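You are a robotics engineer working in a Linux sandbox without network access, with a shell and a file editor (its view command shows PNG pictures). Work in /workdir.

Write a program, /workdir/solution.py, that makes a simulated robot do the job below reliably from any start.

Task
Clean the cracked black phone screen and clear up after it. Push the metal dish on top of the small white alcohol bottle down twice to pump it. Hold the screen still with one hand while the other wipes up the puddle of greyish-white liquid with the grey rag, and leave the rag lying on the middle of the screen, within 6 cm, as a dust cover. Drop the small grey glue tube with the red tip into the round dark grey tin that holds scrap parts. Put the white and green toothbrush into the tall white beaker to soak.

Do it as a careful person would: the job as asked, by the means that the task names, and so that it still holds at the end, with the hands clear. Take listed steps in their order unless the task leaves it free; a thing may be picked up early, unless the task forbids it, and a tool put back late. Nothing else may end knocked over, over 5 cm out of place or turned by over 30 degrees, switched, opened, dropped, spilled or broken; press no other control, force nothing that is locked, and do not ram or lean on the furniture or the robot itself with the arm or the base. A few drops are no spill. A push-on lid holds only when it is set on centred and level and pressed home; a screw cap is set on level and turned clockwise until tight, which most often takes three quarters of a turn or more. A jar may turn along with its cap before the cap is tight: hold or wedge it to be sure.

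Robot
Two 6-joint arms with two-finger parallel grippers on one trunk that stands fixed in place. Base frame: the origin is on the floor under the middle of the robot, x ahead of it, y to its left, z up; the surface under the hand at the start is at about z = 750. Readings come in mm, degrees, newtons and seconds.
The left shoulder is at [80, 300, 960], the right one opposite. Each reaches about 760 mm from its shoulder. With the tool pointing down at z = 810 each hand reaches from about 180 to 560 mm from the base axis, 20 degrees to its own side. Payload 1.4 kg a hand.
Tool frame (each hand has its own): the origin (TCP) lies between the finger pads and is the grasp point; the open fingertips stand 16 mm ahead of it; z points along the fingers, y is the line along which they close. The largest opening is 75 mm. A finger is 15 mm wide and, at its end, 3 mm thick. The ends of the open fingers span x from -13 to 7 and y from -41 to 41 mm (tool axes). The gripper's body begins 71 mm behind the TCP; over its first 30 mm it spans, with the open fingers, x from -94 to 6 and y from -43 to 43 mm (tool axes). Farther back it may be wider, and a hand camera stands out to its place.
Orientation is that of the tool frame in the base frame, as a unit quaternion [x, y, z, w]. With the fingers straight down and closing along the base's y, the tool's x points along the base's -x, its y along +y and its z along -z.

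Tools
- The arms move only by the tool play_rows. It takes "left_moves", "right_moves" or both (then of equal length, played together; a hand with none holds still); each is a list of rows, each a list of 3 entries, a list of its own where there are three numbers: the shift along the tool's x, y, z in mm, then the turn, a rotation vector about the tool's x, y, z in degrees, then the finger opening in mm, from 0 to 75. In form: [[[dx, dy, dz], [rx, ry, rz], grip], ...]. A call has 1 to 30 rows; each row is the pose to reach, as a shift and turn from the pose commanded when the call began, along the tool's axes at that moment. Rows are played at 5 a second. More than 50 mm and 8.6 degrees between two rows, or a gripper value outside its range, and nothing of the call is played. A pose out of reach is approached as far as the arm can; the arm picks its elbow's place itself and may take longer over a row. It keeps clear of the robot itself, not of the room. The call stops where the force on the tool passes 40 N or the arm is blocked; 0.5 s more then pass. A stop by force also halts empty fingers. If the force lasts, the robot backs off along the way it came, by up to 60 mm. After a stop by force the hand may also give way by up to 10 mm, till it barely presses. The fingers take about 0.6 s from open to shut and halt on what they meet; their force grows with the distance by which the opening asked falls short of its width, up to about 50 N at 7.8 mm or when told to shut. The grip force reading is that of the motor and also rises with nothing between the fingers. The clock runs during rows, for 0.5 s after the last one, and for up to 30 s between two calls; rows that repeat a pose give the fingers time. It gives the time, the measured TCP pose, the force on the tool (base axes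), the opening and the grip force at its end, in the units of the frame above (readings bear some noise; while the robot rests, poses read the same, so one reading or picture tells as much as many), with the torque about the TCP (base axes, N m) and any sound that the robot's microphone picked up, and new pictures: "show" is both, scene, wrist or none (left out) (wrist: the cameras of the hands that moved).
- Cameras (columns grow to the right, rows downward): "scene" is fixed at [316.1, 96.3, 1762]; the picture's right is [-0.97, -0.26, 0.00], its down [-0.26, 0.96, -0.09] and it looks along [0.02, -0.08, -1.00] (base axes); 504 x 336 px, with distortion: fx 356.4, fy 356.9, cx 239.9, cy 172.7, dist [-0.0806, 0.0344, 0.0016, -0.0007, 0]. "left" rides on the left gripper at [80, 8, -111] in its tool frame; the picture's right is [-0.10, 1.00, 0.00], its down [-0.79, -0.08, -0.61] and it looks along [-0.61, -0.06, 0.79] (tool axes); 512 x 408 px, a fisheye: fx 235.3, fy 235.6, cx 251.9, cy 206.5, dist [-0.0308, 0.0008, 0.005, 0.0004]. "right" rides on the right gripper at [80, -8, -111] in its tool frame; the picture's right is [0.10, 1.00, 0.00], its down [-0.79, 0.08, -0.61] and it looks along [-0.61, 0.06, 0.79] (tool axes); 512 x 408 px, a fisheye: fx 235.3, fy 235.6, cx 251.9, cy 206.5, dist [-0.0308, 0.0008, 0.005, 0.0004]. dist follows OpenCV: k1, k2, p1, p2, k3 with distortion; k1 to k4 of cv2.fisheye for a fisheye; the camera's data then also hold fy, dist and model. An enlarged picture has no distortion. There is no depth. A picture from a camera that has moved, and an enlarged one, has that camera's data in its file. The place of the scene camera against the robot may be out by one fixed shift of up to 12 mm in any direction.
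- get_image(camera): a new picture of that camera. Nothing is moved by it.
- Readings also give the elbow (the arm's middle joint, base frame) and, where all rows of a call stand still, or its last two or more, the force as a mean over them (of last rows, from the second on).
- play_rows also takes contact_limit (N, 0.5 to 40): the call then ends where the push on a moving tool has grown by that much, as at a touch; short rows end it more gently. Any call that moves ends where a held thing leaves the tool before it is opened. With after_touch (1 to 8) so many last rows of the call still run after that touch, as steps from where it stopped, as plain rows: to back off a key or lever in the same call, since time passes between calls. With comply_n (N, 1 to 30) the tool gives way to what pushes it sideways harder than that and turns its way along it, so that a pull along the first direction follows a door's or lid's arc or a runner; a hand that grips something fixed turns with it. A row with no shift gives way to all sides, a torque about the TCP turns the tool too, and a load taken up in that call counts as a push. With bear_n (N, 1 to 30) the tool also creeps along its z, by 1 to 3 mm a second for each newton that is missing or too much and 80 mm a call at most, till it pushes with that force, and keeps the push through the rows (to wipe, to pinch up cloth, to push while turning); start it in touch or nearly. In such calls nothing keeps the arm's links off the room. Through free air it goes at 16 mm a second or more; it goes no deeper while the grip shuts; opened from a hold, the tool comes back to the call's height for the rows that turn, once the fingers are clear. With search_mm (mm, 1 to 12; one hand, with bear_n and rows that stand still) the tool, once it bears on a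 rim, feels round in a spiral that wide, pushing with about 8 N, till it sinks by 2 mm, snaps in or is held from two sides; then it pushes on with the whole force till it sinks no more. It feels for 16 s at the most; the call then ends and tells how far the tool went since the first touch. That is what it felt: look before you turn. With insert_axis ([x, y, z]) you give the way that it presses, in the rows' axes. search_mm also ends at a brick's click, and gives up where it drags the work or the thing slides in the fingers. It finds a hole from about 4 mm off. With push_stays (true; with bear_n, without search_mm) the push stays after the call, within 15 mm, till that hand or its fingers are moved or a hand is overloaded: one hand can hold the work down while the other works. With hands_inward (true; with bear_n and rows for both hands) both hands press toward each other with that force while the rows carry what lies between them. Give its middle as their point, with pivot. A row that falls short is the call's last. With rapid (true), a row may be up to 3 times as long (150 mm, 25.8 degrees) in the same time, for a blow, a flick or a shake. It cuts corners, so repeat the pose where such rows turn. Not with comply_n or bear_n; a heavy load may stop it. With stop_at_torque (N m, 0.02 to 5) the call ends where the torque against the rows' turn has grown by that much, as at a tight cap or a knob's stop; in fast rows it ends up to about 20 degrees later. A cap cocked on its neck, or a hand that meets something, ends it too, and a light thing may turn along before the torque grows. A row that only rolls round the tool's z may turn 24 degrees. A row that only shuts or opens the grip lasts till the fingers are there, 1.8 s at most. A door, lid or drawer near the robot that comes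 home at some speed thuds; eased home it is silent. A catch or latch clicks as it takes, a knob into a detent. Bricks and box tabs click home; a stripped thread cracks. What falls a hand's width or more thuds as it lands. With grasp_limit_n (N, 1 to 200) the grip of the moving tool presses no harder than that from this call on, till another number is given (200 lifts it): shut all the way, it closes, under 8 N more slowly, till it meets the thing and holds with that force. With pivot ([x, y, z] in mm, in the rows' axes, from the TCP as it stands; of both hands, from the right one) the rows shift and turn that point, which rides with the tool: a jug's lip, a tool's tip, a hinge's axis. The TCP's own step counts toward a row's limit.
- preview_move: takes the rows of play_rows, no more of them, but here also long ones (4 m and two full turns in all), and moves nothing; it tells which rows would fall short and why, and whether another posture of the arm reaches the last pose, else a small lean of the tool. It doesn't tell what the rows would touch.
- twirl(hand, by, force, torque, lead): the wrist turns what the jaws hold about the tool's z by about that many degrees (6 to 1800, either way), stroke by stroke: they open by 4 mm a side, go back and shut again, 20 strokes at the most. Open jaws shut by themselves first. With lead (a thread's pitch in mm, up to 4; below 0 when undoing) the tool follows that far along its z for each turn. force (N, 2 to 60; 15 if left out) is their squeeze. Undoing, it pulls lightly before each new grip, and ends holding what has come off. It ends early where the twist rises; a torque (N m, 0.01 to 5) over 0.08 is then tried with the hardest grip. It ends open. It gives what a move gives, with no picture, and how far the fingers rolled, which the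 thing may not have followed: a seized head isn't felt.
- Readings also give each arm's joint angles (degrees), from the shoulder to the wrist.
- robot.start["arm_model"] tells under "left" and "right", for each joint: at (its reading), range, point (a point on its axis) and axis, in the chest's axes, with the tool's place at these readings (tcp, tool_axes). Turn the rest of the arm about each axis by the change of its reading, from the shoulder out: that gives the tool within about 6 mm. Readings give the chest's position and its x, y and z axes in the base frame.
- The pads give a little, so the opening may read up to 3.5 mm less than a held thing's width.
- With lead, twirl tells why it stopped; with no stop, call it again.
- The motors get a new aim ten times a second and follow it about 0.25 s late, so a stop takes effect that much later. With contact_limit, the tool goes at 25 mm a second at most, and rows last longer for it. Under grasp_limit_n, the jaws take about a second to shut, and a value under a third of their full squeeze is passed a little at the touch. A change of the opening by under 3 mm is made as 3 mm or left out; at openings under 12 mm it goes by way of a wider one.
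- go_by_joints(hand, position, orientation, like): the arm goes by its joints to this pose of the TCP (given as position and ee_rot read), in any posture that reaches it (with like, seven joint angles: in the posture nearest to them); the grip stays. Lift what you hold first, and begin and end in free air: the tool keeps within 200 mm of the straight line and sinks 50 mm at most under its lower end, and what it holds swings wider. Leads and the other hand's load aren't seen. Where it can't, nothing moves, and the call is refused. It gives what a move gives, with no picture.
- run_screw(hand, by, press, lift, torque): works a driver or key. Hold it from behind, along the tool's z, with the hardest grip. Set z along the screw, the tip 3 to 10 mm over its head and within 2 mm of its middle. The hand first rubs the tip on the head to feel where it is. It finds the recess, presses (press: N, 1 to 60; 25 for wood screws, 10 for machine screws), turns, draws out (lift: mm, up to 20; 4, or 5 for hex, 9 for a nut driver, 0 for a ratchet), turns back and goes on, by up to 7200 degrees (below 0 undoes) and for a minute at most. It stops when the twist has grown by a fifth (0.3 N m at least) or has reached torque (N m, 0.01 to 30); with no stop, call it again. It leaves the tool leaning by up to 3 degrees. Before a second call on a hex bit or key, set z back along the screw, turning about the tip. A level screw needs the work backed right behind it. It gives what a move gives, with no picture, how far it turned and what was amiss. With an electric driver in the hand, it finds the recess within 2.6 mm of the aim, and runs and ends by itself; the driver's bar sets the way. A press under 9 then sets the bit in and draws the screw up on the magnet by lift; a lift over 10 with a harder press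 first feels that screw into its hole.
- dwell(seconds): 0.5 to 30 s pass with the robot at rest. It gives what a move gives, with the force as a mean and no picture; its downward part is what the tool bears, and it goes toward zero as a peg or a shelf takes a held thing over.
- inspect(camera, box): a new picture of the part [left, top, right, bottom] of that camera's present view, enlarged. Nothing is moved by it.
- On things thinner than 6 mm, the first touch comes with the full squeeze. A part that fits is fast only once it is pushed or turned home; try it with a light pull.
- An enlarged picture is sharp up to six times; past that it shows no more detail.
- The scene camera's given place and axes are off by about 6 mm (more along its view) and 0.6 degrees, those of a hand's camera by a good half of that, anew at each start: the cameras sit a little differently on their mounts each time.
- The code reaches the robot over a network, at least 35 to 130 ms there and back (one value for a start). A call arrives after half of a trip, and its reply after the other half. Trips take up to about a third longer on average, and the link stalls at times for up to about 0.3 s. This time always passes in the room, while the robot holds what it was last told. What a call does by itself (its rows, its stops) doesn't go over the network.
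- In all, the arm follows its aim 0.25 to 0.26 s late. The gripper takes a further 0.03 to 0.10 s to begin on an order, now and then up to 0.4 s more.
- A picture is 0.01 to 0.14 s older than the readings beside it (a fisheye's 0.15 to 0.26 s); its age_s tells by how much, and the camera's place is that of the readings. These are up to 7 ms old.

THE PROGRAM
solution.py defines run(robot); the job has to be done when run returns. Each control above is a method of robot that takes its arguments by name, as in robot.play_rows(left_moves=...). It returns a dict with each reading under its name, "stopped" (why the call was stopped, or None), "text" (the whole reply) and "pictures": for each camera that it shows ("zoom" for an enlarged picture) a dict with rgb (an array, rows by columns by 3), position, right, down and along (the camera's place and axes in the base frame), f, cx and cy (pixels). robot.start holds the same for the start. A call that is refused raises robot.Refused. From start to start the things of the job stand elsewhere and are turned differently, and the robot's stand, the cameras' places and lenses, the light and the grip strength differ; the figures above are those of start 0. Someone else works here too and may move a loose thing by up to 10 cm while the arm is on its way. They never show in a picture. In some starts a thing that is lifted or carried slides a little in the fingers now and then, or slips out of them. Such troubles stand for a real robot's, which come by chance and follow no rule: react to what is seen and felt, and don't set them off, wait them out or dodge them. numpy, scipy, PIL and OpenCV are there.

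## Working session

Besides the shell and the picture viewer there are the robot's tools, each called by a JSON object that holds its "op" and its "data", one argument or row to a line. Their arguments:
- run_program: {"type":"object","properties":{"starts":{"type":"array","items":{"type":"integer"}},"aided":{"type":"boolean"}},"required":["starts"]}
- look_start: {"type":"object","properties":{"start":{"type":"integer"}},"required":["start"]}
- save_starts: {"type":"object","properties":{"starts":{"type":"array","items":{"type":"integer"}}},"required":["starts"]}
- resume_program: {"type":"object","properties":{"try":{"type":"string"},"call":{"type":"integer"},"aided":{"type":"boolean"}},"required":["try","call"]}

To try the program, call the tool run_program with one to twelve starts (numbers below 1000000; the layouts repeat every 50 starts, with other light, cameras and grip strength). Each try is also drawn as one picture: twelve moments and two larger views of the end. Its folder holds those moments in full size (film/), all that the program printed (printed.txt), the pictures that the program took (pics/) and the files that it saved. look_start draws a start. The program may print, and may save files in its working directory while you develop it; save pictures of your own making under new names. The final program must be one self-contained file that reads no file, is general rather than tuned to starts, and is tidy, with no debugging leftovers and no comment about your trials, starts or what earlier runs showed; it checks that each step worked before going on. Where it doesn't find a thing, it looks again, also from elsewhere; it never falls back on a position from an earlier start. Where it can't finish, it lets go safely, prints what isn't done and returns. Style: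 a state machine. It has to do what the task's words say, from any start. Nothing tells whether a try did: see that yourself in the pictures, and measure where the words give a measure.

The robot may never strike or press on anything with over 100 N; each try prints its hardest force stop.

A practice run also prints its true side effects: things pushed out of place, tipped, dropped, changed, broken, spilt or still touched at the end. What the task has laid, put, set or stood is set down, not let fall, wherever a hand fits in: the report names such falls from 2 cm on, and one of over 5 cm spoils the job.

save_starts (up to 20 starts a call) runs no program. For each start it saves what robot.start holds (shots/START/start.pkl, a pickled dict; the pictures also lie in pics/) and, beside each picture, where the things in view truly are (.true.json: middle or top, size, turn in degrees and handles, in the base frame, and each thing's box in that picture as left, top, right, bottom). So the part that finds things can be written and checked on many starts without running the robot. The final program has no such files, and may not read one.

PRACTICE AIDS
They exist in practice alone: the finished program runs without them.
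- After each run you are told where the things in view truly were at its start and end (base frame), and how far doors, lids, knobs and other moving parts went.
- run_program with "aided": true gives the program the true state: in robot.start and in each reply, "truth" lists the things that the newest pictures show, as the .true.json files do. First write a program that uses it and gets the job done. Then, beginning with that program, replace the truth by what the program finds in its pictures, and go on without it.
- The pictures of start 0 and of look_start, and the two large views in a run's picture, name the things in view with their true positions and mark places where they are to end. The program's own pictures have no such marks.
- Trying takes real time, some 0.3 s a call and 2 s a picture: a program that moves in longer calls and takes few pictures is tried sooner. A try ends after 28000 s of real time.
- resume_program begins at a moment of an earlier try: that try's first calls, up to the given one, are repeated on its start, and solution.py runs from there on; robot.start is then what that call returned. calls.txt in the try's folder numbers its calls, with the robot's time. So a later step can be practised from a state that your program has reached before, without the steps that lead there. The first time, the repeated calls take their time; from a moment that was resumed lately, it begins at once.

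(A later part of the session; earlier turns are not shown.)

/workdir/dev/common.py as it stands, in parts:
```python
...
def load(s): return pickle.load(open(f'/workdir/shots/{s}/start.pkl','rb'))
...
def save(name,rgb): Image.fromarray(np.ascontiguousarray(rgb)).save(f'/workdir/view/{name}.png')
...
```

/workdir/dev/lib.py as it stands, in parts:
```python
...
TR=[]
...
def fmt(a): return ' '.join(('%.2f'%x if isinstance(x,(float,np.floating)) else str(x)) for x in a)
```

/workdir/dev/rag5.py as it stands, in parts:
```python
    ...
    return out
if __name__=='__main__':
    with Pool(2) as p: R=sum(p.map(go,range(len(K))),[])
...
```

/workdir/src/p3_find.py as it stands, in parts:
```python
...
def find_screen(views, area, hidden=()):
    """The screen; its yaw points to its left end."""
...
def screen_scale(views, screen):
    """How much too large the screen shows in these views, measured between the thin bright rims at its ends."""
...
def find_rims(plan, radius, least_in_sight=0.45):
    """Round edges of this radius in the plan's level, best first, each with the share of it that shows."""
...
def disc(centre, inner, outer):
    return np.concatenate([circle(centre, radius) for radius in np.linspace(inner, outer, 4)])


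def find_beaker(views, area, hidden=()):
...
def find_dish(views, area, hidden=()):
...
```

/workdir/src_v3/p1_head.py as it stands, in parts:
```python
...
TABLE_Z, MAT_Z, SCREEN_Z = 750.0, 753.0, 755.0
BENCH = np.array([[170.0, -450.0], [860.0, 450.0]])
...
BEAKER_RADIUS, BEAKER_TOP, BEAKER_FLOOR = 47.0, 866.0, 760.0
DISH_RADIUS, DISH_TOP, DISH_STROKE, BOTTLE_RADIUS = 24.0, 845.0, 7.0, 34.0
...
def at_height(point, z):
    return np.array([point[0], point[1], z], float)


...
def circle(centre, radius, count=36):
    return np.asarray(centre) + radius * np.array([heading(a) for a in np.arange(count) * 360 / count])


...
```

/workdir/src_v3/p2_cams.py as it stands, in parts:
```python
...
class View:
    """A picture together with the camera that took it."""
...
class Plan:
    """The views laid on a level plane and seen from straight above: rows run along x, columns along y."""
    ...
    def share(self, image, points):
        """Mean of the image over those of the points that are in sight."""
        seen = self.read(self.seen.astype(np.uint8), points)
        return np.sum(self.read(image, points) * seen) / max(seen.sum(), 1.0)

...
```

View /workdir/view/p137.png

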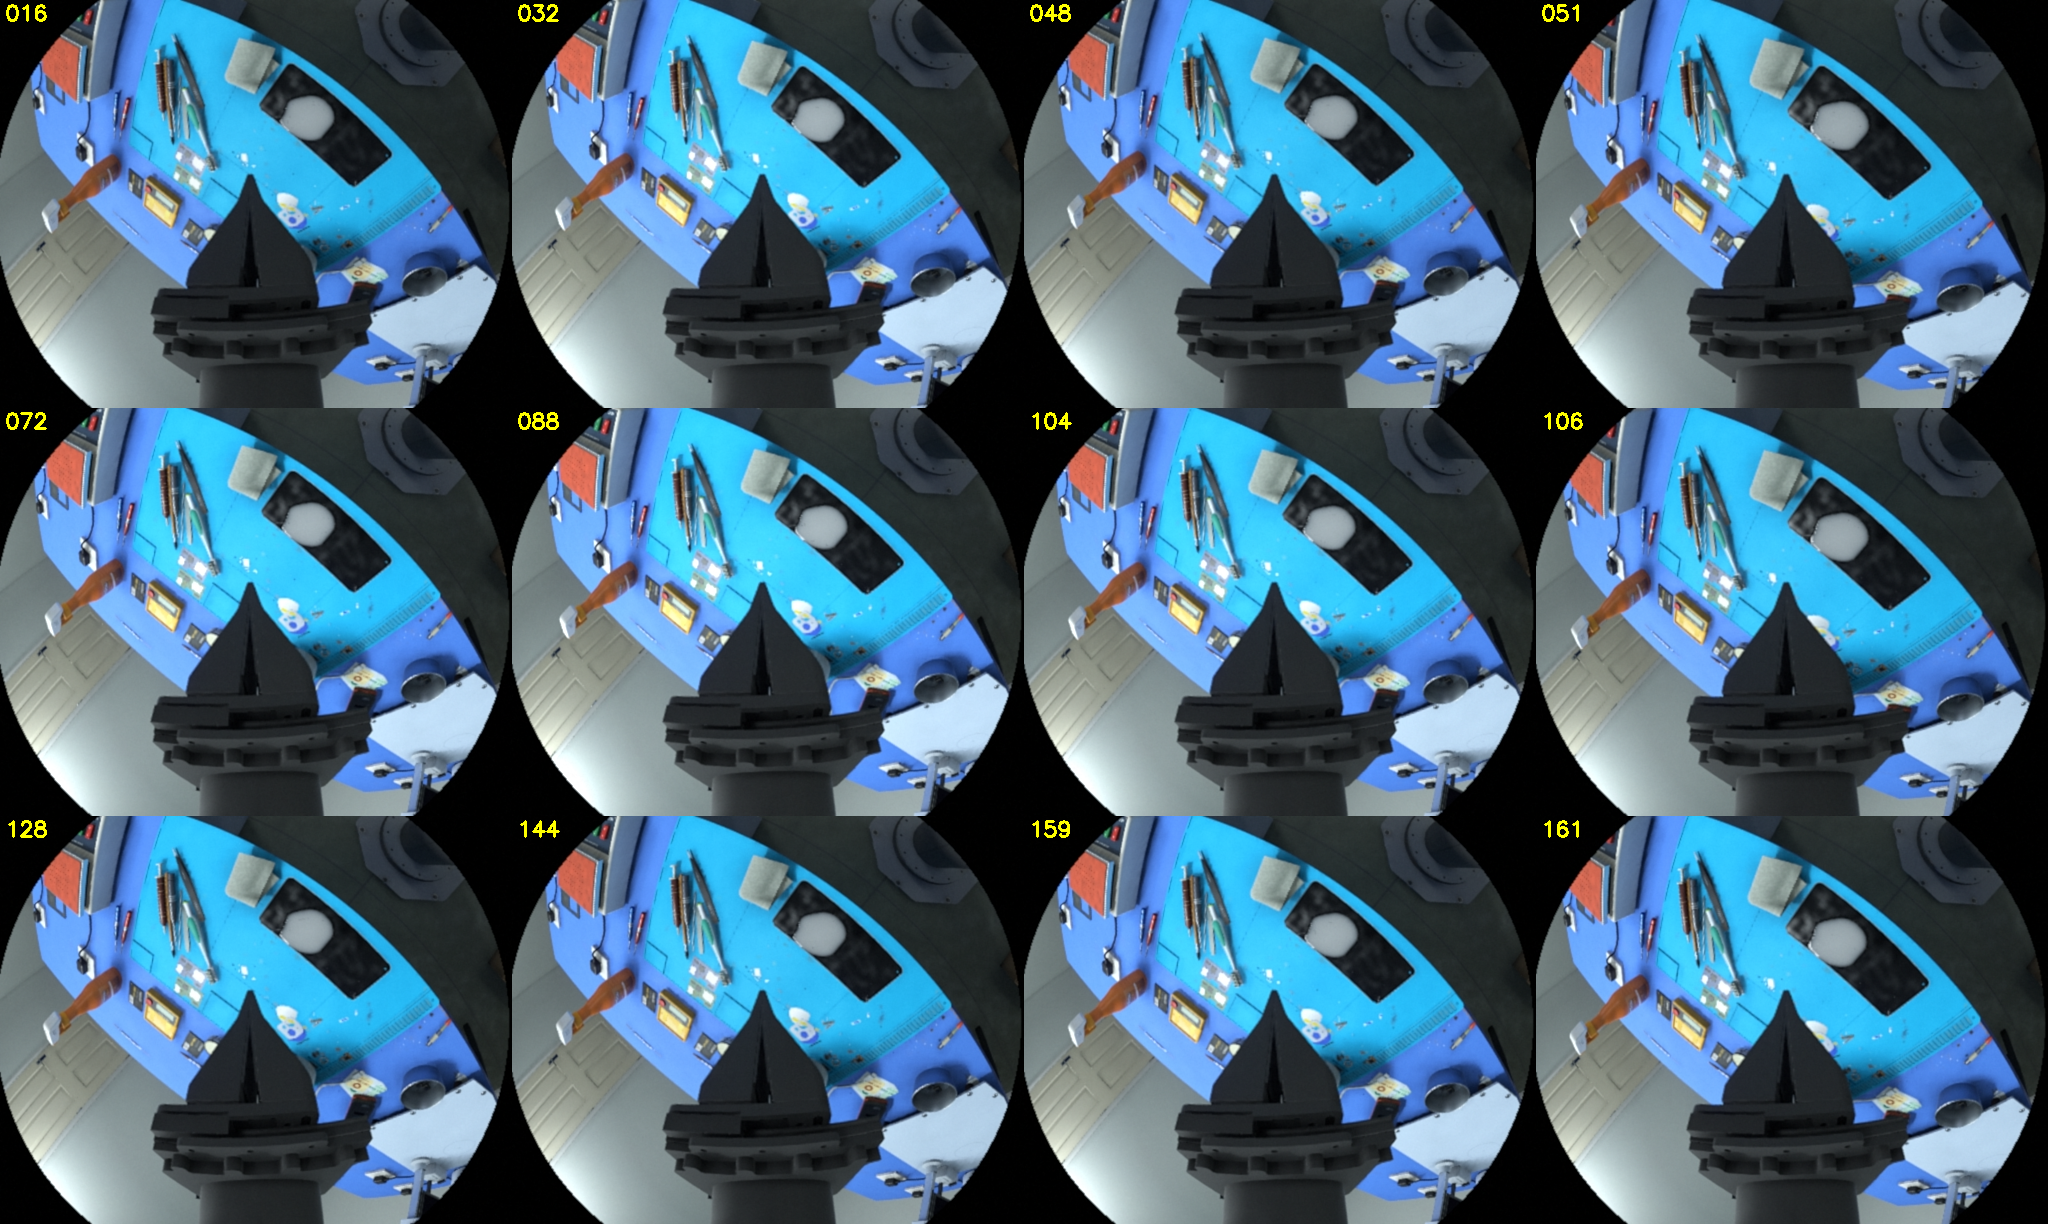

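View /workdir/runs/037_start137/film.png

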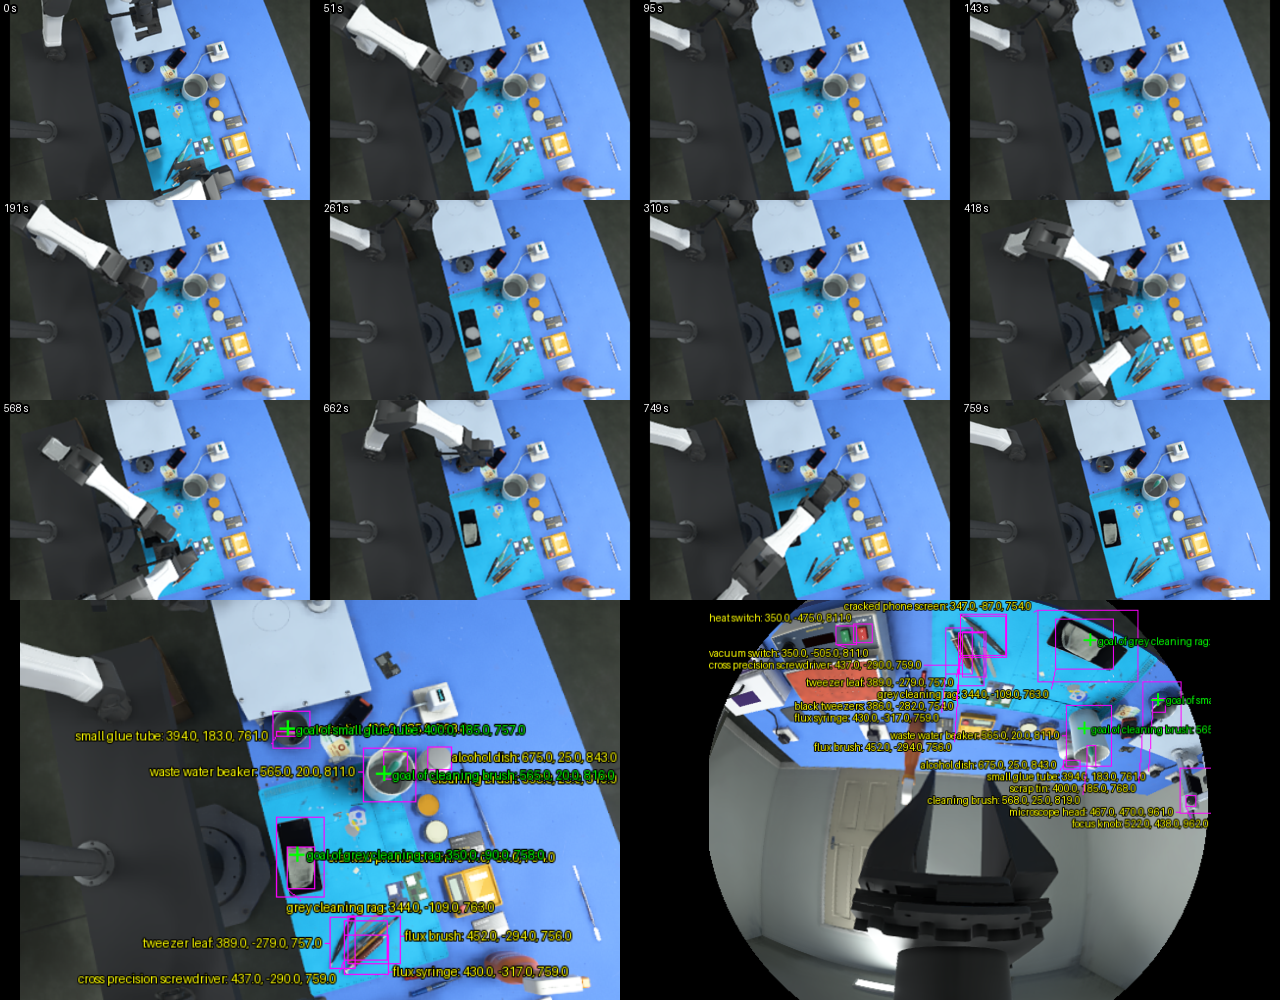

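```bash
cd /workdir; cat src/p1_head.py; sed -n 1,172p src/p3*.py; cat dev/lib.py | head -80; cat dev/build.py
```

```text
"""Cleans the cracked phone screen and clears up after it.

The scene camera gives a chart of the bench. Each hand camera is calibrated on its own fingers and
matched against that chart, which tells where the fingers truly are. Every thing is found again from
close by before it is touched, and every step is checked before the state machine (Job) goes on.
Lengths are in mm, angles in degrees, forces in N.
"""
import itertools
from collections import Counter
from contextlib import suppress
from dataclasses import dataclass
from functools import lru_cache, partial

import cv2
import numpy as np
from scipy import ndimage
from scipy.optimize import least_squares, minimize
from scipy.spatial.transform import Rotation

TABLE_Z, MAT_Z, SCREEN_Z = 750.0, 753.0, 755.0
BENCH = np.array([[170.0, -450.0], [860.0, 450.0]])
WORK_AREA = np.array([[230.0, -380.0], [800.0, 380.0]])
BODY_FRONT = 160.0  # the least x at which a hand is clear of the robot's own body
LEFT_HAND_LIMIT = -130.0  # the least y at which the left hand can pick things up
SCREEN_HALF = np.array([80.0, 37.0])
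TIN_RADIUS, TIN_HEIGHT = 39.5, 35.0
BEAKER_RADIUS, BEAKER_TOP, BEAKER_FLOOR = 47.0, 866.0, 760.0
DISH_RADIUS, DISH_TOP, DISH_STROKE, BOTTLE_RADIUS = 24.0, 845.0, 7.0, 34.0
BRUSH_HALF, BRUSH_Z = 67.5, 762.0
FINGER_TIP = 16.0
JOINT_FRICTION = np.array([0.2, 0.7, 0.5, 0.4, 0.3, 0.35])  # by how much a joint trails its command
JOINT_STIFFNESS = np.array([80.0, 80.0, 80.0, 10.0, 10.0, 10.0])  # N m per radian
UP, NOTHING = np.array([0.0, 0.0, 1.0]), np.zeros((0, 3))


class Trouble(Exception):
    """A step did not work out; the text says how."""


class Hindered(Trouble):
    """A hand did not get where it was sent."""


# ---------------------------------------------------------------------------------------- geometry

def turn(vector):
    return Rotation.from_rotvec(vector, degrees=True).as_matrix()


def turn_of(matrix):
    return Rotation.from_matrix(matrix).as_rotvec(degrees=True)


def heading(yaw):
    return np.array([np.cos(np.radians(yaw)), np.sin(np.radians(yaw)), 0.0])


def yaw_of(vector):
    return np.degrees(np.arctan2(vector[1], vector[0]))


def at_height(point, z):
    return np.array([point[0], point[1], z], float)


def apart(a, b):
    """Distance between points as seen from above."""
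    return np.linalg.norm(np.asarray(a)[..., :2] - np.asarray(b)[..., :2], axis=-1)


def attitude(yaw, tilt=0.0, lean=0.0, roll=0.0):
    """Tool axes: fingers down and the camera behind them as seen along yaw; tilt swings the fingers
    forward, lean swings them to the left, roll turns the hand about them."""
    swing = turn(yaw * UP) @ turn([0, -tilt, 0]) @ turn([lean, 0, 0])
    return swing @ np.diag([-1.0, 1.0, -1.0]) @ turn(roll * UP)


def circle(centre, radius, count=36):
    return np.asarray(centre) + radius * np.array([heading(a) for a in np.arange(count) * 360 / count])


@dataclass
class Thing:
    """Where a thing was seen; yaw is the way its length (or its tip) points."""
    place: np.ndarray
    yaw: float = 0.0
    length: float = 0.0  # of the rag, which changes its shape
    sure: bool = True  # a hand's camera from afar may take something else for it

    def point(self, along, across=0.0):
        return self.place + along * heading(self.yaw) + across * heading(self.yaw + 90)

    def corners(self, half_length, half_width, heights):
        return np.array([at_height(self.point(a * half_length, b * half_width), z)
                         for a in (-1, 1) for b in (-1, 1) for z in heights])

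    def local(self, points):
        return (np.asarray(points) - self.place) @ np.array([heading(self.yaw), heading(self.yaw + 90)]).T

    def stays(self, before, in_yaw=False):
        """Whether it is where it was seen before, as far as two sightings agree."""
        turned = heading(self.yaw) @ heading(before.yaw) < np.cos(np.radians(15))
        return apart(self.place, before.place) < 14 and not (in_yaw and turned)


# ---------------------------------------------------------------------------------- finding things

def strip(start, end, inner, outer, step=1.5):
    """Points along a thing's length, on both sides of its axis between two distances from it."""
    across = np.arange(inner, outer + 0.01, step)
    return box_points(np.arange(start, end + 0.01, step), np.r_[-across, across], [0])[:, :2]


def frame(inset):
    """Points round the screen's edge, that far inside it."""
    length, width = SCREEN_HALF - inset
    sides, ends = strip(-length + 6, length - 6, width, width, 3), strip(-width + 6, width - 6, length, length, 3)
    return np.r_[sides, ends[:, ::-1]]


# A pattern lists (points in the thing's own frame, the colour expected there, weight).
SCREEN_PATTERN = [(np.r_[frame(3), frame(7)], "dark", 0.5), (frame(2), "other", 1.5),
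                  (np.r_[frame(-2), frame(-5)], "ground", 3), (strip(-60, 60, 4, 20, 8), "other", 0.7)]
TUBE_PATTERN = [(strip(19.5, 25.5, 0.75, 1.5), "red", 1.5), (strip(-26, 5, 0.75, 2.25), "other", 1.5),
                (strip(7, 16, 0.5, 0.5), "other", 0.3), (strip(-15, -5, 0.75, 2.25), "pale", 0.4),
                (strip(-27, 27, 6.5, 8), "ground", 1.5), (strip(-34, -31, 1, 3), "ground", 0.2)]
BRUSH_PATTERN = [(strip(-38, -12, 0.75, 3.75), "green", 1), (strip(-40, -10, 1, 6), "brush", 0.7),
                 (strip(-64, -46, 1, 3), "brush", 0.5), (strip(-8, 16, 1, 3), "brush", 0.7),
                 (strip(18, 40, 0.75, 1.5), "brush", 0.7), (strip(43, 65, 1, 4), "other", 0.7),
                 (strip(0, 40, 9, 10.5), "ground", 0.8), (strip(18, 36, 6, 7.5), "ground", 0.5),
                 (strip(44, 66, 10, 11.5), "ground", 0.3), (strip(72, 77, 1, 4), "ground", 0.3)]


def around(place, reach):
    return np.array([place[:2] - reach, place[:2] + reach])


def find_pattern(plan, pattern, starts, needed):
    """The best fit of a pattern among these rough places, or None if it scores under what is needed."""
    seen = plan.seen.astype(np.float32)
    images = {name: cv2.GaussianBlur((2 * getattr(plan.colours, name) - 1) * seen, (0, 0), 0.8 / plan.step)
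              for _, name, _ in pattern}
    total = sum(weight for _, _, weight in pattern)

    def score(poses, images=images):
        x, y, yaw = np.atleast_2d(poses).T[:, :, None]
        c, s = np.cos(np.radians(yaw)), np.sin(np.radians(yaw))
        result = 0
        for points, name, weight in pattern:
            u, v = points.T
            cells = (np.array([x + c * u - s * v, y + s * u + c * v]) - plan.area[0, :, None, None]) / plan.step
            result = result + weight * ndimage.map_coordinates(images[name], cells, order=1).mean(1)
        return result / total

    if not len(starts):
        return None
    starts, simplex = np.asarray(starts, float), 3 * np.eye(4, 3, -1)
    fits = [minimize(lambda pose: -score(pose)[0], start, method="Nelder-Mead",
                     options={"initial_simplex": start + simplex, "xatol": 0.1, "fatol": 1e-3})
            for start in starts[np.argsort(-score(starts))[:4]]]
    best = min(fits, key=lambda fit: fit.fun)
    in_sight = score(best.x, dict.fromkeys(images, seen))[0]
    trace("pattern", -best.fun / max(in_sight, .01), in_sight)
    if in_sight < 0.6 or -best.fun < needed * in_sight:
        return None
    return Thing(at_height(best.x, plan.z), best.x[2])


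def opened(mask, width):
    """The mask without what is narrower than this many cells."""
    return cv2.morphologyEx(np.uint8(mask), cv2.MORPH_OPEN, np.ones((width, width), np.uint8)) > 0


def blobs(plan, mask, least, most):
    """The middles of the mask's patches whose area lies between these bounds."""
    _, _, stats, middles = cv2.connectedComponentsWithStats((mask & plan.seen).astype(np.uint8))
    areas = stats[1:, cv2.CC_STAT_AREA] * plan.step ** 2
    return plan.place(middles[1:][(areas > least) & (areas < most)][:, ::-1])


def thick_spots(plan, mask, least, most):
    """Places that lie deepest inside the mask, between these distances from its edge."""
    depth = cv2.distanceTransform((mask & plan.seen).astype(np.uint8), cv2.DIST_L2, 5) * plan.step
    ridge = (depth >= ndimage.maximum_filter(depth, 5)) & (depth > least) & (depth < most)
    return blobs(plan, ridge, 0, np.inf)


def find_screen(views, area, hidden=()):
    """The screen; its yaw points to its left end."""
    plan = Plan(views, area, SCREEN_Z, 1.0, hidden)
    solid = cv2.blur(plan.colours.other, (41, 41)) > 0.9
    rough = (solid & (cv2.blur(plan.colours.mat, (121, 121)) > 0.12) & (cv2.blur(plan.colours.dark, (81, 81)) > 0.12))
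    starts = [(x, y, yaw) for x, y, _ in plan.points[::7, ::7][rough[::7, ::7]] for yaw in range(0, 180, 10)]
    screen = find_pattern(plan, SCREEN_PATTERN, starts, 0.6)
    return screen and Thing(screen.place, screen.yaw % 180)


def screen_scale(views, screen):
    """How much too large the screen shows in these views, measured between the thin bright rims at its ends."""
    plan = Plan(views, around(screen.place, 110), SCREEN_Z, 0.4)
    offsets, length = np.arange(-5, 5, 0.1) + SCREEN_HALF[0], 0.0
    for side in (-1, 1):
        points = np.array([[screen.point(side * d, across) for d in offsets] for across in range(-28, 29, 2)])
        redness = np.median(plan.read(plan.rgb[..., 0], points), 0)
        length += offsets[np.argmin(ndimage.gaussian_filter1d(redness, 7, order=2, mode="nearest"))]
    trace("length", length)
    return np.clip(length / (2 * SCREEN_HALF[0] + 0.2), 0.97, 1.03)


def find_tube(views, area, hidden=()):
    """A red tip on a slim grey body, on the side of the bench that the left hand serves."""
    plan = Plan(views, area, TABLE_Z + 4, 0.8, hidden)
    tips = blobs(plan, (plan.colours.red > 0.5) & (plan.points[..., 1] > LEFT_HAND_LIMIT), 12, 220)
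    starts = [(*(tip - 22.5 * heading(yaw))[:2], yaw) for tip in tips for yaw in range(0, 360, 6)]
    tube = find_pattern(plan, TUBE_PATTERN, starts, 0.5)
    if tube is None:
        return None
    tip, label = ([tube.point(*place) for place in strip(*span, 1, 1)] for span in ((19.5, 25.5), (-15, -5)))
    return tube if min(plan.share(plan.colours.red, tip), plan.share(plan.colours.pale, label)) > 0.5 else None


def find_brush(views, area, hidden=()):
    plan = Plan(views, area, BRUSH_Z, 1.0, hidden)
    bellies = [*blobs(plan, plan.colours.green > 0.5, 60, 900), *thick_spots(plan, plan.colours.brush > 0.5, 5, 13)]
    starts = [(*(belly + 26 * heading(yaw))[:2], yaw) for belly in bellies for yaw in range(0, 360, 4)]
    return find_pattern(plan, BRUSH_PATTERN, starts, 0.45)


def find_rims(plan, radius, least_in_sight=0.45):
    """Round edges of this radius in the plan's level, best first, each with the share of it that shows."""
    image = plan.texture(0.9 / plan.step)
    gx, gy = (cv2.Sobel(image, cv2.CV_32F, a, 1 - a) / 8 / plan.step for a in (0, 1))
    xx, xy, yy = ((a * b).sum(2) for a, b in ((gx, gx), (gx, gy), (gy, gy)))
    seen = cv2.erode(plan.seen.astype(np.float32), np.ones((5, 5)))
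    gain = seen / (xx + yy + 0.03 ** 2)
    reach = int(radius / plan.step) + 5
    x, y = np.mgrid[-reach:reach + 1, -reach:reach + 1] * plan.step
    r = np.hypot(x, y) + 1e-6
    ring = np.exp(-0.5 * ((r - radius) / 1.1) ** 2)
    ring /= ring.sum()

    def summed(image, kernel):
        return cv2.filter2D(image, -1, kernel.astype(np.float32), borderType=cv2.BORDER_CONSTANT)

    votes = summed((xx - yy) * gain, ring * (x * x - y * y) / r ** 2) + summed(xy * gain, ring * 4 * x * y / r ** 2)
    in_sight = summed(seen, ring)
    cells = np.argwhere((votes == ndimage.maximum_filter(votes, 9)) & (in_sight > least_in_sight) & (votes > 0.15))
    cells = sorted(map(tuple, cells), key=lambda cell: -votes[cell] / np.sqrt(in_sight[cell]))[:12]
    return [(plan.place(cell), votes[cell] / in_sight[cell]) for cell in cells]


def disc(centre, inner, outer):
    return np.concatenate([circle(centre, radius) for radius in np.linspace(inner, outer, 4)])


def find_beaker(views, area, hidden=()):
    plan = Plan(views, area, BEAKER_TOP, 1.0, hidden)
    for centre, quality in find_rims(plan, BEAKER_RADIUS, 0.3):
        trace("beaker", centre, quality, plan.share(plan.colours.pale, circle(centre, BEAKER_RADIUS - 1)), plan.share(plan.colours.other, disc(centre, 10, 42)))
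        if (quality > 0.5 and plan.share(plan.colours.pale, circle(centre, BEAKER_RADIUS - 1)) > 0.75
                and plan.share(plan.colours.other, disc(centre, 10, 42)) > 0.85):
            return Thing(centre)
    return None


def find_tin(views, area, hidden=()):
    plan = Plan(views, area, TABLE_Z + TIN_HEIGHT, 1.0, hidden)
    for centre, quality in find_rims(plan, TIN_RADIUS):
        inside = disc(centre, 8, 35)
        trace("tin", centre, quality, plan.share(plan.colours.other, inside), plan.share(plan.colours.light, inside), plan.share(plan.colours.ground, circle(centre, TIN_RADIUS + 5)))
        if (quality > 0.4 and plan.share(plan.colours.other, inside) > 0.75
                and plan.share(plan.colours.light, inside) < 0.65
                and plan.share(plan.colours.ground, circle(centre, TIN_RADIUS + 5)) > 0.25):
            return Thing(centre)
    return None


from common import *
import glob
TR=[]
def trace(*a): TR.append(a)
for f in sorted(glob.glob('/workdir/src/p*.py')): exec(compile(open(f).read(),f,'exec'))
np.set_printoptions(suppress=True,linewidth=220,precision=1)
def fmt(a): return ' '.join(('%.2f'%x if isinstance(x,(float,np.floating)) else str(x)) for x in a)
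import sys,glob,re
mode=sys.argv[1]
files=sorted(glob.glob('/workdir/src/p*.py'))
if len(sys.argv)>2: files=files+[sys.argv[2]]
src=''.join(open(f).read() for f in files)
if mode=='final':
    src=''.join(l for l in src.splitlines(True) if not l.strip().startswith('trace('))
    assert 'trace' not in src.replace('np.trace','')
else:
    src+='''

import pickle, traceback
np.set_printoptions(suppress=True,linewidth=250,precision=1)
_T=[]; _L=[]
def trace(*a):
    _T.append('%3d '%len(_L)+' '.join(('%.2f'%x if isinstance(x,(float,np.floating)) else str(x)) for x in a))
class _Rec:
    def __init__(s,r): s.r=r; s.start=r.start; s.Refused=r.Refused; _L.append(('start',{},r.start))
    def __getattr__(s,n):
        def f(**k):
            o=getattr(s.r,n)(**k); _L.append((n,k,o)); return o
        return f
_run=run
def run(robot):
    try: _run(_Rec(robot))
    except Exception: print(traceback.format_exc()[-1500:])
    finally:
        open('trace.txt','w').write('\\n'.join(_T)+'\\n'); pickle.dump(_L,open('log.pkl','wb'))
'''
open('/workdir/solution.py','w').write(src)
compile(src,'solution.py','exec')
```

```bash
cd /workdir/dev; cat common.py | head -60; sed -n 1,200p ../src/p2*.py; cat ../runs/037_start137/pics/005_zoom.json; cat ../runs/037_start137/pics/004_scene.json; nproc
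```

```text
import pickle, json, numpy as np, cv2, glob, os
from PIL import Image
def load(s): return pickle.load(open(f'/workdir/shots/{s}/start.pkl','rb'))
def truth(s):
    out={}
    for c in ['scene','left','right']:
        for t in json.load(open(f'/workdir/shots/{s}/pics/000_{c}.true.json'))['things']:
            out.setdefault(t['name'],t)
    return out
def save(name,rgb): Image.fromarray(np.ascontiguousarray(rgb)).save(f'/workdir/view/{name}.png')
def grid(ims,cols):
    h=max(i.shape[0] for i in ims); w=max(i.shape[1] for i in ims)
    rows=(len(ims)+cols-1)//cols
    o=np.zeros((rows*h,cols*w,3),np.uint8)
    for k,i in enumerate(ims):
        o[k//cols*h:k//cols*h+i.shape[0],k%cols*w:k%cols*w+i.shape[1]]=i
    return o
def project(cam,P):
    P=np.asarray(P,float); d=P-np.asarray(cam['position'],float)
    x=d@np.asarray(cam['right']); y=d@np.asarray(cam['down']); z=d@np.asarray(cam['along'])
    m=cam.get('model'); k=cam.get('dist')
    if m=='fisheye':
        r=np.hypot(x,y)+1e-9; th=np.arctan2(r,z); t2=th*th
        td=th*(1+t2*(k[0]+t2*(k[1]+t2*(k[2]+t2*k[3]))))
        u=x/r*td; v=y/r*td
    else:
        u=x/z; v=y/z
        if m=='radial':
            r2=u*u+v*v; g=1+r2*(k[0]+r2*(k[1]+r2*k[4]))
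            u,v=u*g+2*k[2]*u*v+k[3]*(r2+2*u*u), v*g+k[2]*(r2+2*v*v)+2*k[3]*u*v
    return np.stack([cam['cx']+cam['f']*u,cam['cy']+cam.get('fy',cam['f'])*v],-1)
def ortho(cam,x0,x1,y0,y1,z,res):
    xs=np.arange(x1,x0,-res); ys=np.arange(y1,y0,-res)
    X,Y=np.meshgrid(xs,ys,indexing='ij')
    uv=project(cam,np.stack([X,Y,np.full_like(X,z)],-1)).astype(np.float32)
    return cv2.remap(cam['rgb'],uv[...,0],uv[...,1],cv2.INTER_CUBIC)
def scatter(x,y,c=None,xr=None,yr=None,size=(260,220),title=''):
    w,h=size; im=np.full((h,w,3),255,np.uint8); x=np.asarray(x,float); y=np.asarray(y,float)
    xr=xr or (x.min(),x.max()); yr=yr or (y.min(),y.max())
    X=lambda v:int(8+(v-xr[0])/(xr[1]-xr[0]+1e-9)*(w-16)); Y=lambda v:int(h-8-(v-yr[0])/(yr[1]-yr[0]+1e-9)*(h-16))
    st=10**np.floor(np.log10((yr[1]-yr[0])/2))
    for v in np.arange(np.ceil(yr[0]/st)*st,yr[1]+1e-6,st): cv2.line(im,(0,Y(v)),(w,Y(v)),(150,150,150) if abs(v)<1e-6 else (225,225,225))
    cv2.line(im,(X(0),0),(X(0),h),(150,150,150))
    pal=[(0,0,255),(255,0,0),(0,160,0),(200,0,200),(0,0,0),(255,140,0)]
    for i in range(len(x)): cv2.circle(im,(X(x[i]),Y(y[i])),2,pal[int(c[i])%6 if c is not None else 0],-1)
    cv2.putText(im,title+' y%.1f..%.1f'%tuple(yr),(3,12),0,.4,(0,0,0),1); cv2.rectangle(im,(0,0),(w-1,h-1),(0,0,0))
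    return im
# ----------------------------------------------------------------------------------------- cameras

class View:
    """A picture together with the camera that took it."""

    def __init__(self, picture):
        self.rgb = np.ascontiguousarray(picture["rgb"])
        self.position = np.array(picture["position"], float)
        axes = np.array([picture["right"], picture["down"], picture["along"]], float).T
        self.axes = Rotation.from_matrix(axes).as_matrix()
        self.focal = np.array([picture["f"], picture.get("fy", picture["f"])], float)
        self.centre = np.array([picture["cx"], picture["cy"]], float)
        self.model, self.dist = picture.get("model"), picture.get("dist")
        self.usable = np.ones(self.rgb.shape[:2], np.uint8)

    def through_lens(self, x, y, z):
        k = self.dist
        if self.model == "fisheye":
            r = np.hypot(x, y) + 1e-9
            angle = np.arctan2(r, z)
            s = angle * angle
            gain = angle * (1 + s * (k[0] + s * (k[1] + s * (k[2] + s * k[3])))) / r
            return x * gain, y * gain
        u, v = x / np.maximum(z, 1e-3), y / np.maximum(z, 1e-3)
        if self.model is None:
            return u, v
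        s = np.minimum(u * u + v * v, 2.0)
        gain = 1 + s * (k[0] + s * (k[1] + s * k[4]))
        return (u * gain + 2 * k[2] * u * v + k[3] * (s + 2 * u * u),
                v * gain + 2 * k[3] * u * v + k[2] * (s + 2 * v * v))

    def project(self, points):
        x, y, z = np.moveaxis((np.asarray(points, float) - self.position) @ self.axes, -1, 0)
        return np.clip(np.stack(self.through_lens(x, y, z), -1) * self.focal + self.centre, -3000, 3000)

    def onto(self, points, z):
        """Where the lines of sight through these points meet the level z."""
        ray = np.asarray(points, float) - self.position
        return self.position + ray * ((z - self.position[2]) / np.minimum(ray[..., 2], -1e-3))[..., None]

    def sample(self, points):
        """Colours at a grid of points, and which of the points are in sight."""
        pixels = self.project(points).astype(np.float32)
        rgb = cv2.remap(self.rgb, pixels, None, cv2.INTER_LINEAR, borderMode=cv2.BORDER_REPLICATE)
        return rgb, cv2.remap(self.usable, pixels, None, cv2.INTER_NEAREST) > 0

    def hide(self, corners, border=0):
        """Marks whatever lies behind the convex body with these corners as out of sight."""
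        hull = cv2.convexHull(self.project(corners).astype(np.int32))
        cv2.fillConvexPoly(self.usable, hull, 0)
        cv2.polylines(self.usable, [hull], True, 0, 2 * border + 1)


def ramp(value, low, high):
    return np.clip((value - low) / (high - low), 0, 1)


class Colours:
    """How much each pixel belongs to the colours that matter on this bench (0 to 1)."""

    def __init__(self, rgb, seen):
        hue, colour, light = np.moveaxis(cv2.cvtColor(rgb.astype(np.float32) / 255, cv2.COLOR_RGB2HSV), -1, 0)
        bluish = ramp(hue, 180, 188) * ramp(hue, 240, 232) * ramp(colour, 0.33, 0.48)
        lit = light[seen & (bluish > 0.9) & (light > 0.2)]
        self.light = light = light / (np.percentile(lit, 70) if lit.size > 50 else 0.8)
        self.ground = bluish * ramp(light, 0.2, 0.32)
        self.mat = self.ground * ramp(hue, 210, 205)
        self.dark = ramp(light, 0.42, 0.26)
        self.pale = ramp(colour, 0.42, 0.28) * ramp(light, 0.22, 0.36)
        self.green = ramp(hue, 125, 140) * ramp(hue, 184, 174) * ramp(colour, 0.22, 0.36) * ramp(light, 0.2, 0.35)
        self.red = ramp(np.abs((hue + 178) % 360 - 180), 25, 16) * ramp(colour, 0.3, 0.5) * ramp(light, 0.12, 0.24)
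        self.other = 1 - self.ground
        self.brush = np.maximum(ramp(colour, 0.55, 0.38) * ramp(light, 0.35, 0.55), self.green)


class Plan:
    """The views laid on a level plane and seen from straight above: rows run along x, columns along y."""

    def __init__(self, views, area, z, step, hidden=()):
        self.eye, self.area, self.z, self.step = views[0], np.asarray(area, float), z, step
        x, y = np.meshgrid(np.arange(*self.area[:, 0], step), np.arange(*self.area[:, 1], step), indexing="ij")
        self.points = np.stack([x, y, np.full_like(x, z)], -1)
        self.rgb = np.zeros(x.shape + (3,), np.uint8)
        self.seen = np.zeros(x.shape, bool)
        for view in views:
            rgb, seen = view.sample(self.points)
            self.rgb[seen] = rgb[seen]
            self.seen |= seen
        sight = self.eye.position - self.points
        self.seen &= sight[..., 2] > 0.3 * np.linalg.norm(sight, axis=-1)
        for corners in hidden:
            self.seen &= ~self.behind(corners)
        self.colours = Colours(self.rgb, self.seen)

    def place(self, cells):
        cells = np.asarray(cells, float)
        return np.concatenate([self.area[0] + cells * self.step, np.full(cells.shape[:-1] + (1,), self.z)], -1)

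    def cell(self, points):
        """Row and column at which these points show, whatever their height."""
        return (self.eye.onto(points, self.z)[..., :2] - self.area[0]) / self.step

    def read(self, image, points):
        return ndimage.map_coordinates(image, np.moveaxis(self.cell(points), -1, 0), order=1, output=float)

    def share(self, image, points):
        """Mean of the image over those of the points that are in sight."""
        seen = self.read(self.seen.astype(np.uint8), points)
        return np.sum(self.read(image, points) * seen) / max(seen.sum(), 1.0)

    def behind(self, corners):
        """The cells that a convex body with these corners covers."""
        mask = np.zeros(self.seen.shape, np.uint8)
        cells = np.clip(self.cell(corners), -1e4, 1e4)
        return cv2.fillConvexPoly(mask, cv2.convexHull(cells[:, ::-1].astype(np.int32)), 1) > 0

    def front(self):
        """The x of the bench's front edge."""
        return np.percentile(self.points[self.seen & (self.colours.ground > 0.5), 0], 0.5)

    def texture(self, blur=1.0):
        """Log colours, which a change of exposure or colour cast only shifts."""
        return cv2.GaussianBlur(np.log(self.rgb.astype(np.float32) + 25), (0, 0), blur)


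class Chart(Plan):
    """A plan of the whole bench with flat landmarks that a hand camera can find again."""

    def __init__(self, views, step, half, spacing, tall):
        super().__init__(views, BENCH, MAT_Z, step, tall)
        self.half, self.image = half, self.texture()
        patch = (2 * half + 1, 2 * half + 1)
        ground, mat = cv2.blur(self.colours.ground, patch), cv2.blur(self.colours.mat, patch)
        corner = sum(cv2.cornerMinEigenVal(self.image[..., c], half, 3) for c in range(3))
        corner *= cv2.erode(self.seen.astype(np.uint8), np.ones(patch, np.uint8), borderValue=0) * (ground > 0.15)
        self.landmarks = []
        for i, j in itertools.product(*(range(0, size - spacing, spacing) for size in corner.shape)):
            a, b = np.unravel_index(np.argmax(corner[i:i + spacing, j:j + spacing]), (spacing, spacing))
            cell = i + a, j + b
            if corner[cell] > 4e-5:
                level = (MAT_Z if mat[cell] > 0.4 * ground[cell] else TABLE_Z) + 0.5
                self.landmarks.append((*cell, self.eye.onto(self.place(cell), level)))

    def match(self, view, reach):
        """The landmarks found in the view: their places, their lines of sight in the camera's axes,
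        and a weight for each that counts little along an edge or at a glancing angle."""
        plan = Plan([view], self.area, self.z, self.step)
        image, half = plan.texture(), self.half
        whole = cv2.erode(plan.seen.astype(np.uint8), np.ones((2 * half + 1,) * 2, np.uint8), borderValue=0) > 0
        found = []
        for i, j, place in self.landmarks:
            top, left = max(i - half - reach, 0), max(j - half - reach, 0)
            window = image[top:i + half + reach + 1, left:j + half + reach + 1]
            allowed = whole[top + half:top + window.shape[0] - half, left + half:left + window.shape[1] - half]
            if allowed.mean() < 0.4:
                continue
            patch = self.image[i - half:i + half + 1, j - half:j + half + 1]
            score = cv2.matchTemplate(window, patch, cv2.TM_CCOEFF_NORMED)
            a, b = np.unravel_index(np.argmax(np.where(allowed, score, -1)), score.shape)
            peak = peak_shape(score, a, b) if score[a, b] > 0.6 else None
            if peak is not None:
                sight = plan.place(np.array([top + half + a, left + half + b]) + peak[0]) - view.position
                trust = np.clip(-200 * sight[2] / (sight @ sight), 0.15, 1)
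                found.append((place, sight @ view.axes, peak[1] * trust))
        return [np.array(column) for column in zip(*found)] if len(found) >= 10 else None


def peak_shape(score, a, b):
    """The offset of a peak from its cell and its sharpness by direction, or None if it is no true peak."""
    if not (0 < a < score.shape[0] - 1 and 0 < b < score.shape[1] - 1):
        return None
    s = score[a - 1:a + 2, b - 1:b + 2].astype(float)
    cross = (s[0, 2] + s[2, 0] - s[0, 0] - s[2, 2]) / 4
    curve = np.array([[2 * s[1, 1] - s[0, 1] - s[2, 1], cross], [cross, 2 * s[1, 1] - s[1, 0] - s[1, 2]]])
    strength, ways = np.linalg.eigh(curve)
    if strength[0] <= 1e-4:
        return None
    offset = np.linalg.solve(curve, [(s[2, 1] - s[0, 1]) / 2, (s[1, 2] - s[1, 0]) / 2])
    return (offset, ways * np.sqrt(strength / strength[1]) @ ways.T) if np.abs(offset).max() < 1.5 else None


def register(charts, view, pivot, expected):
    """Shifts and turns the view about the pivot till it agrees with the charts.

    expected is the covariance of that change. Gives the change and its remaining covariance, or None."""
    position, axes = view.position, view.axes
    prior, change = np.linalg.inv(expected), np.zeros(6)

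    def posed(change):
        return pivot + change[:3] + turn(change[3:]) @ (position - pivot), turn(change[3:]) @ axes

    def misses(change):
        eye, looking = posed(change)
        rays = sights @ looking.T
        hits = eye + rays * ((places[:, 2] - eye[2]) / np.minimum(rays[:, 2], -1))[:, None]
        return np.einsum("nij,nj->ni", weights, (hits - places)[:, :2])

    stages = [(charts[0], 20, (10, 5, 3)), (charts[0], 6, (3, 1.5)), (charts[1], 5, (1.2, 0.7))]
    for chart, reach, tolerances in stages[0 if np.trace(expected[:3, :3]) > 40 else 1:]:
        matches = chart.match(view, reach)
{"position": [351.2, -138.0, 1758.3], "right": [0.9649, -0.2625, 0.0], "down": [-0.2596, -0.954, -0.1501], "along": [0.0394, 0.1449, -0.9887], "f": 1131.9, "cx": 283.9, "cy": 475.3, "age_s": 0.032}{"position": [351.2, -138.0, 1758.3], "right": [0.9649, -0.2625, 0.0], "down": [-0.2596, -0.954, -0.1501], "along": [0.0394, 0.1449, -0.9887], "f": 392.0, "cx": 239.9, "cy": 172.7, "fy": 392.5, "dist": [-0.0806, 0.0344, 0.0016, -0.0007, 0], "model": "radial", "age_s": 0.021}2
```

```bash
cd /workdir/dev; cat > dishchk.py <<'E'
from lib import *
import sys
def sets(run):
    """groups of scene+zoom pictures of a run"""
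    fs=sorted(glob.glob(run+'/pics/*.json')); out=[]; cur=None
    for f in fs:
        if 'true' in f: continue
        if f.endswith('_scene.json'):
            cur=[f]; out.append(cur)
        elif f.endswith('_zoom.json') and cur is not None: cur.append(f)
        else: cur=None
    return [g for g in out if len(g)>3]
def vw(f):
    j=json.load(open(f)); j['rgb']=np.array(Image.open(f[:-5]+'.png').convert('RGB')); return View(j)
def prepared(g):
    views=[vw(f) for f in g]
    s=find_screen(views,BENCH)
    if s:
        h=views[0].position[2]-SCREEN_Z; lift=h/screen_scale(views,s)-h
        for v in views: v.position[2]+=lift
    return views
if __name__=='__main__':
    g=sets(sys.argv[1]); print(len(g))
    views=prepared(g[0])
    b=find_beaker(views,BENCH); print('beaker',b)
    hid=[np.concatenate([circle(at_height(b.place,z),BEAKER_RADIUS+3) for z in (TABLE_Z,BEAKER_TOP)])]
    TR.clear(); print(find_dish(views,BENCH,hid))
    for t in TR: print(fmt(t))
    plan=Plan(views,BENCH,DISH_TOP,0.8,hid); im=plan.rgb.copy(); im[~plan.seen]//=3
    for k,(c,q) in enumerate(find_rims(plan,DISH_RADIUS)):
        bottle = np.concatenate([disc(at_height(c, z), 24, 30) for z in (765, 785, 805)])
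        print(k,c,round(q,2),'pale %.2f'%plan.share(plan.colours.pale,bottle),'other %.2f'%plan.share(plan.colours.other,disc(c,5,20)),'light %.2f'%plan.share(plan.colours.light,bottle))
        cell=plan.cell(c); cv2.circle(im,(int(cell[1]),int(cell[0])),30,(255,0,0),1); cv2.putText(im,str(k),(int(cell[1])+30,int(cell[0])),0,.6,(255,255,0),2)
    save('d137',im)
E
time python3 dishchk.py ../runs/037_start137; ls -d ../runs/* | wc -l; cat ../runs/037_start137/pics/*.true.json 2>/dev/null | head -5
```

```text
18
beaker Thing(place=array([567.,  16., 866.]), yaw=0.0, length=0.0, sure=True)
Thing(place=array([ 354., -118.,  845.]), yaw=0.0, length=0.0, sure=True)
dish [ 622. -122.  845.] 0.84 0.33 0.34 0.99
dish [621.2 -66.8 845. ] 0.81 0.04 0.02 0.94
dish [ 354. -118.  845.] 0.79 0.51 0.63 1.00
0 [ 622. -122.  845.] 0.84 pale 0.34 other 0.99 light 0.88
1 [621.2 -66.8 845. ] 0.81 pale 0.02 other 0.94 light 0.80
2 [ 354. -118.  845.] 0.79 pale 0.63 other 1.00 light 0.39
3 [678.   20.4 845. ] 0.76 pale 1.00 other 1.00 light 0.71
4 [514.  138.8 845. ] 0.6 pale 0.38 other 1.00 light 0.52
5 [505.2 134.8 845. ] 0.49 pale 0.48 other 0.99 light 0.54
6 [ 682.8 -415.6  845. ] 0.49 pale 0.18 other 1.00 light 0.55
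7 [541.2 161.2 845. ] 0.49 pale 0.03 other 1.00 light 0.28
8 [551.6 166.  845. ] 0.48 pale 0.02 other 0.97 light 0.32
9 [ 678.8 -245.2  845. ] 0.48 pale 0.50 other 1.00 light 0.88
10 [ 331.6 -198.8  845. ] 0.47 pale 0.57 other 1.00 light 0.63
11 [722.8 150.8 845. ] 0.47 pale 0.93 other 0.98 light 0.75
132
real	0m3.505s
user	0m3.577s
sys	0m0.316s
```

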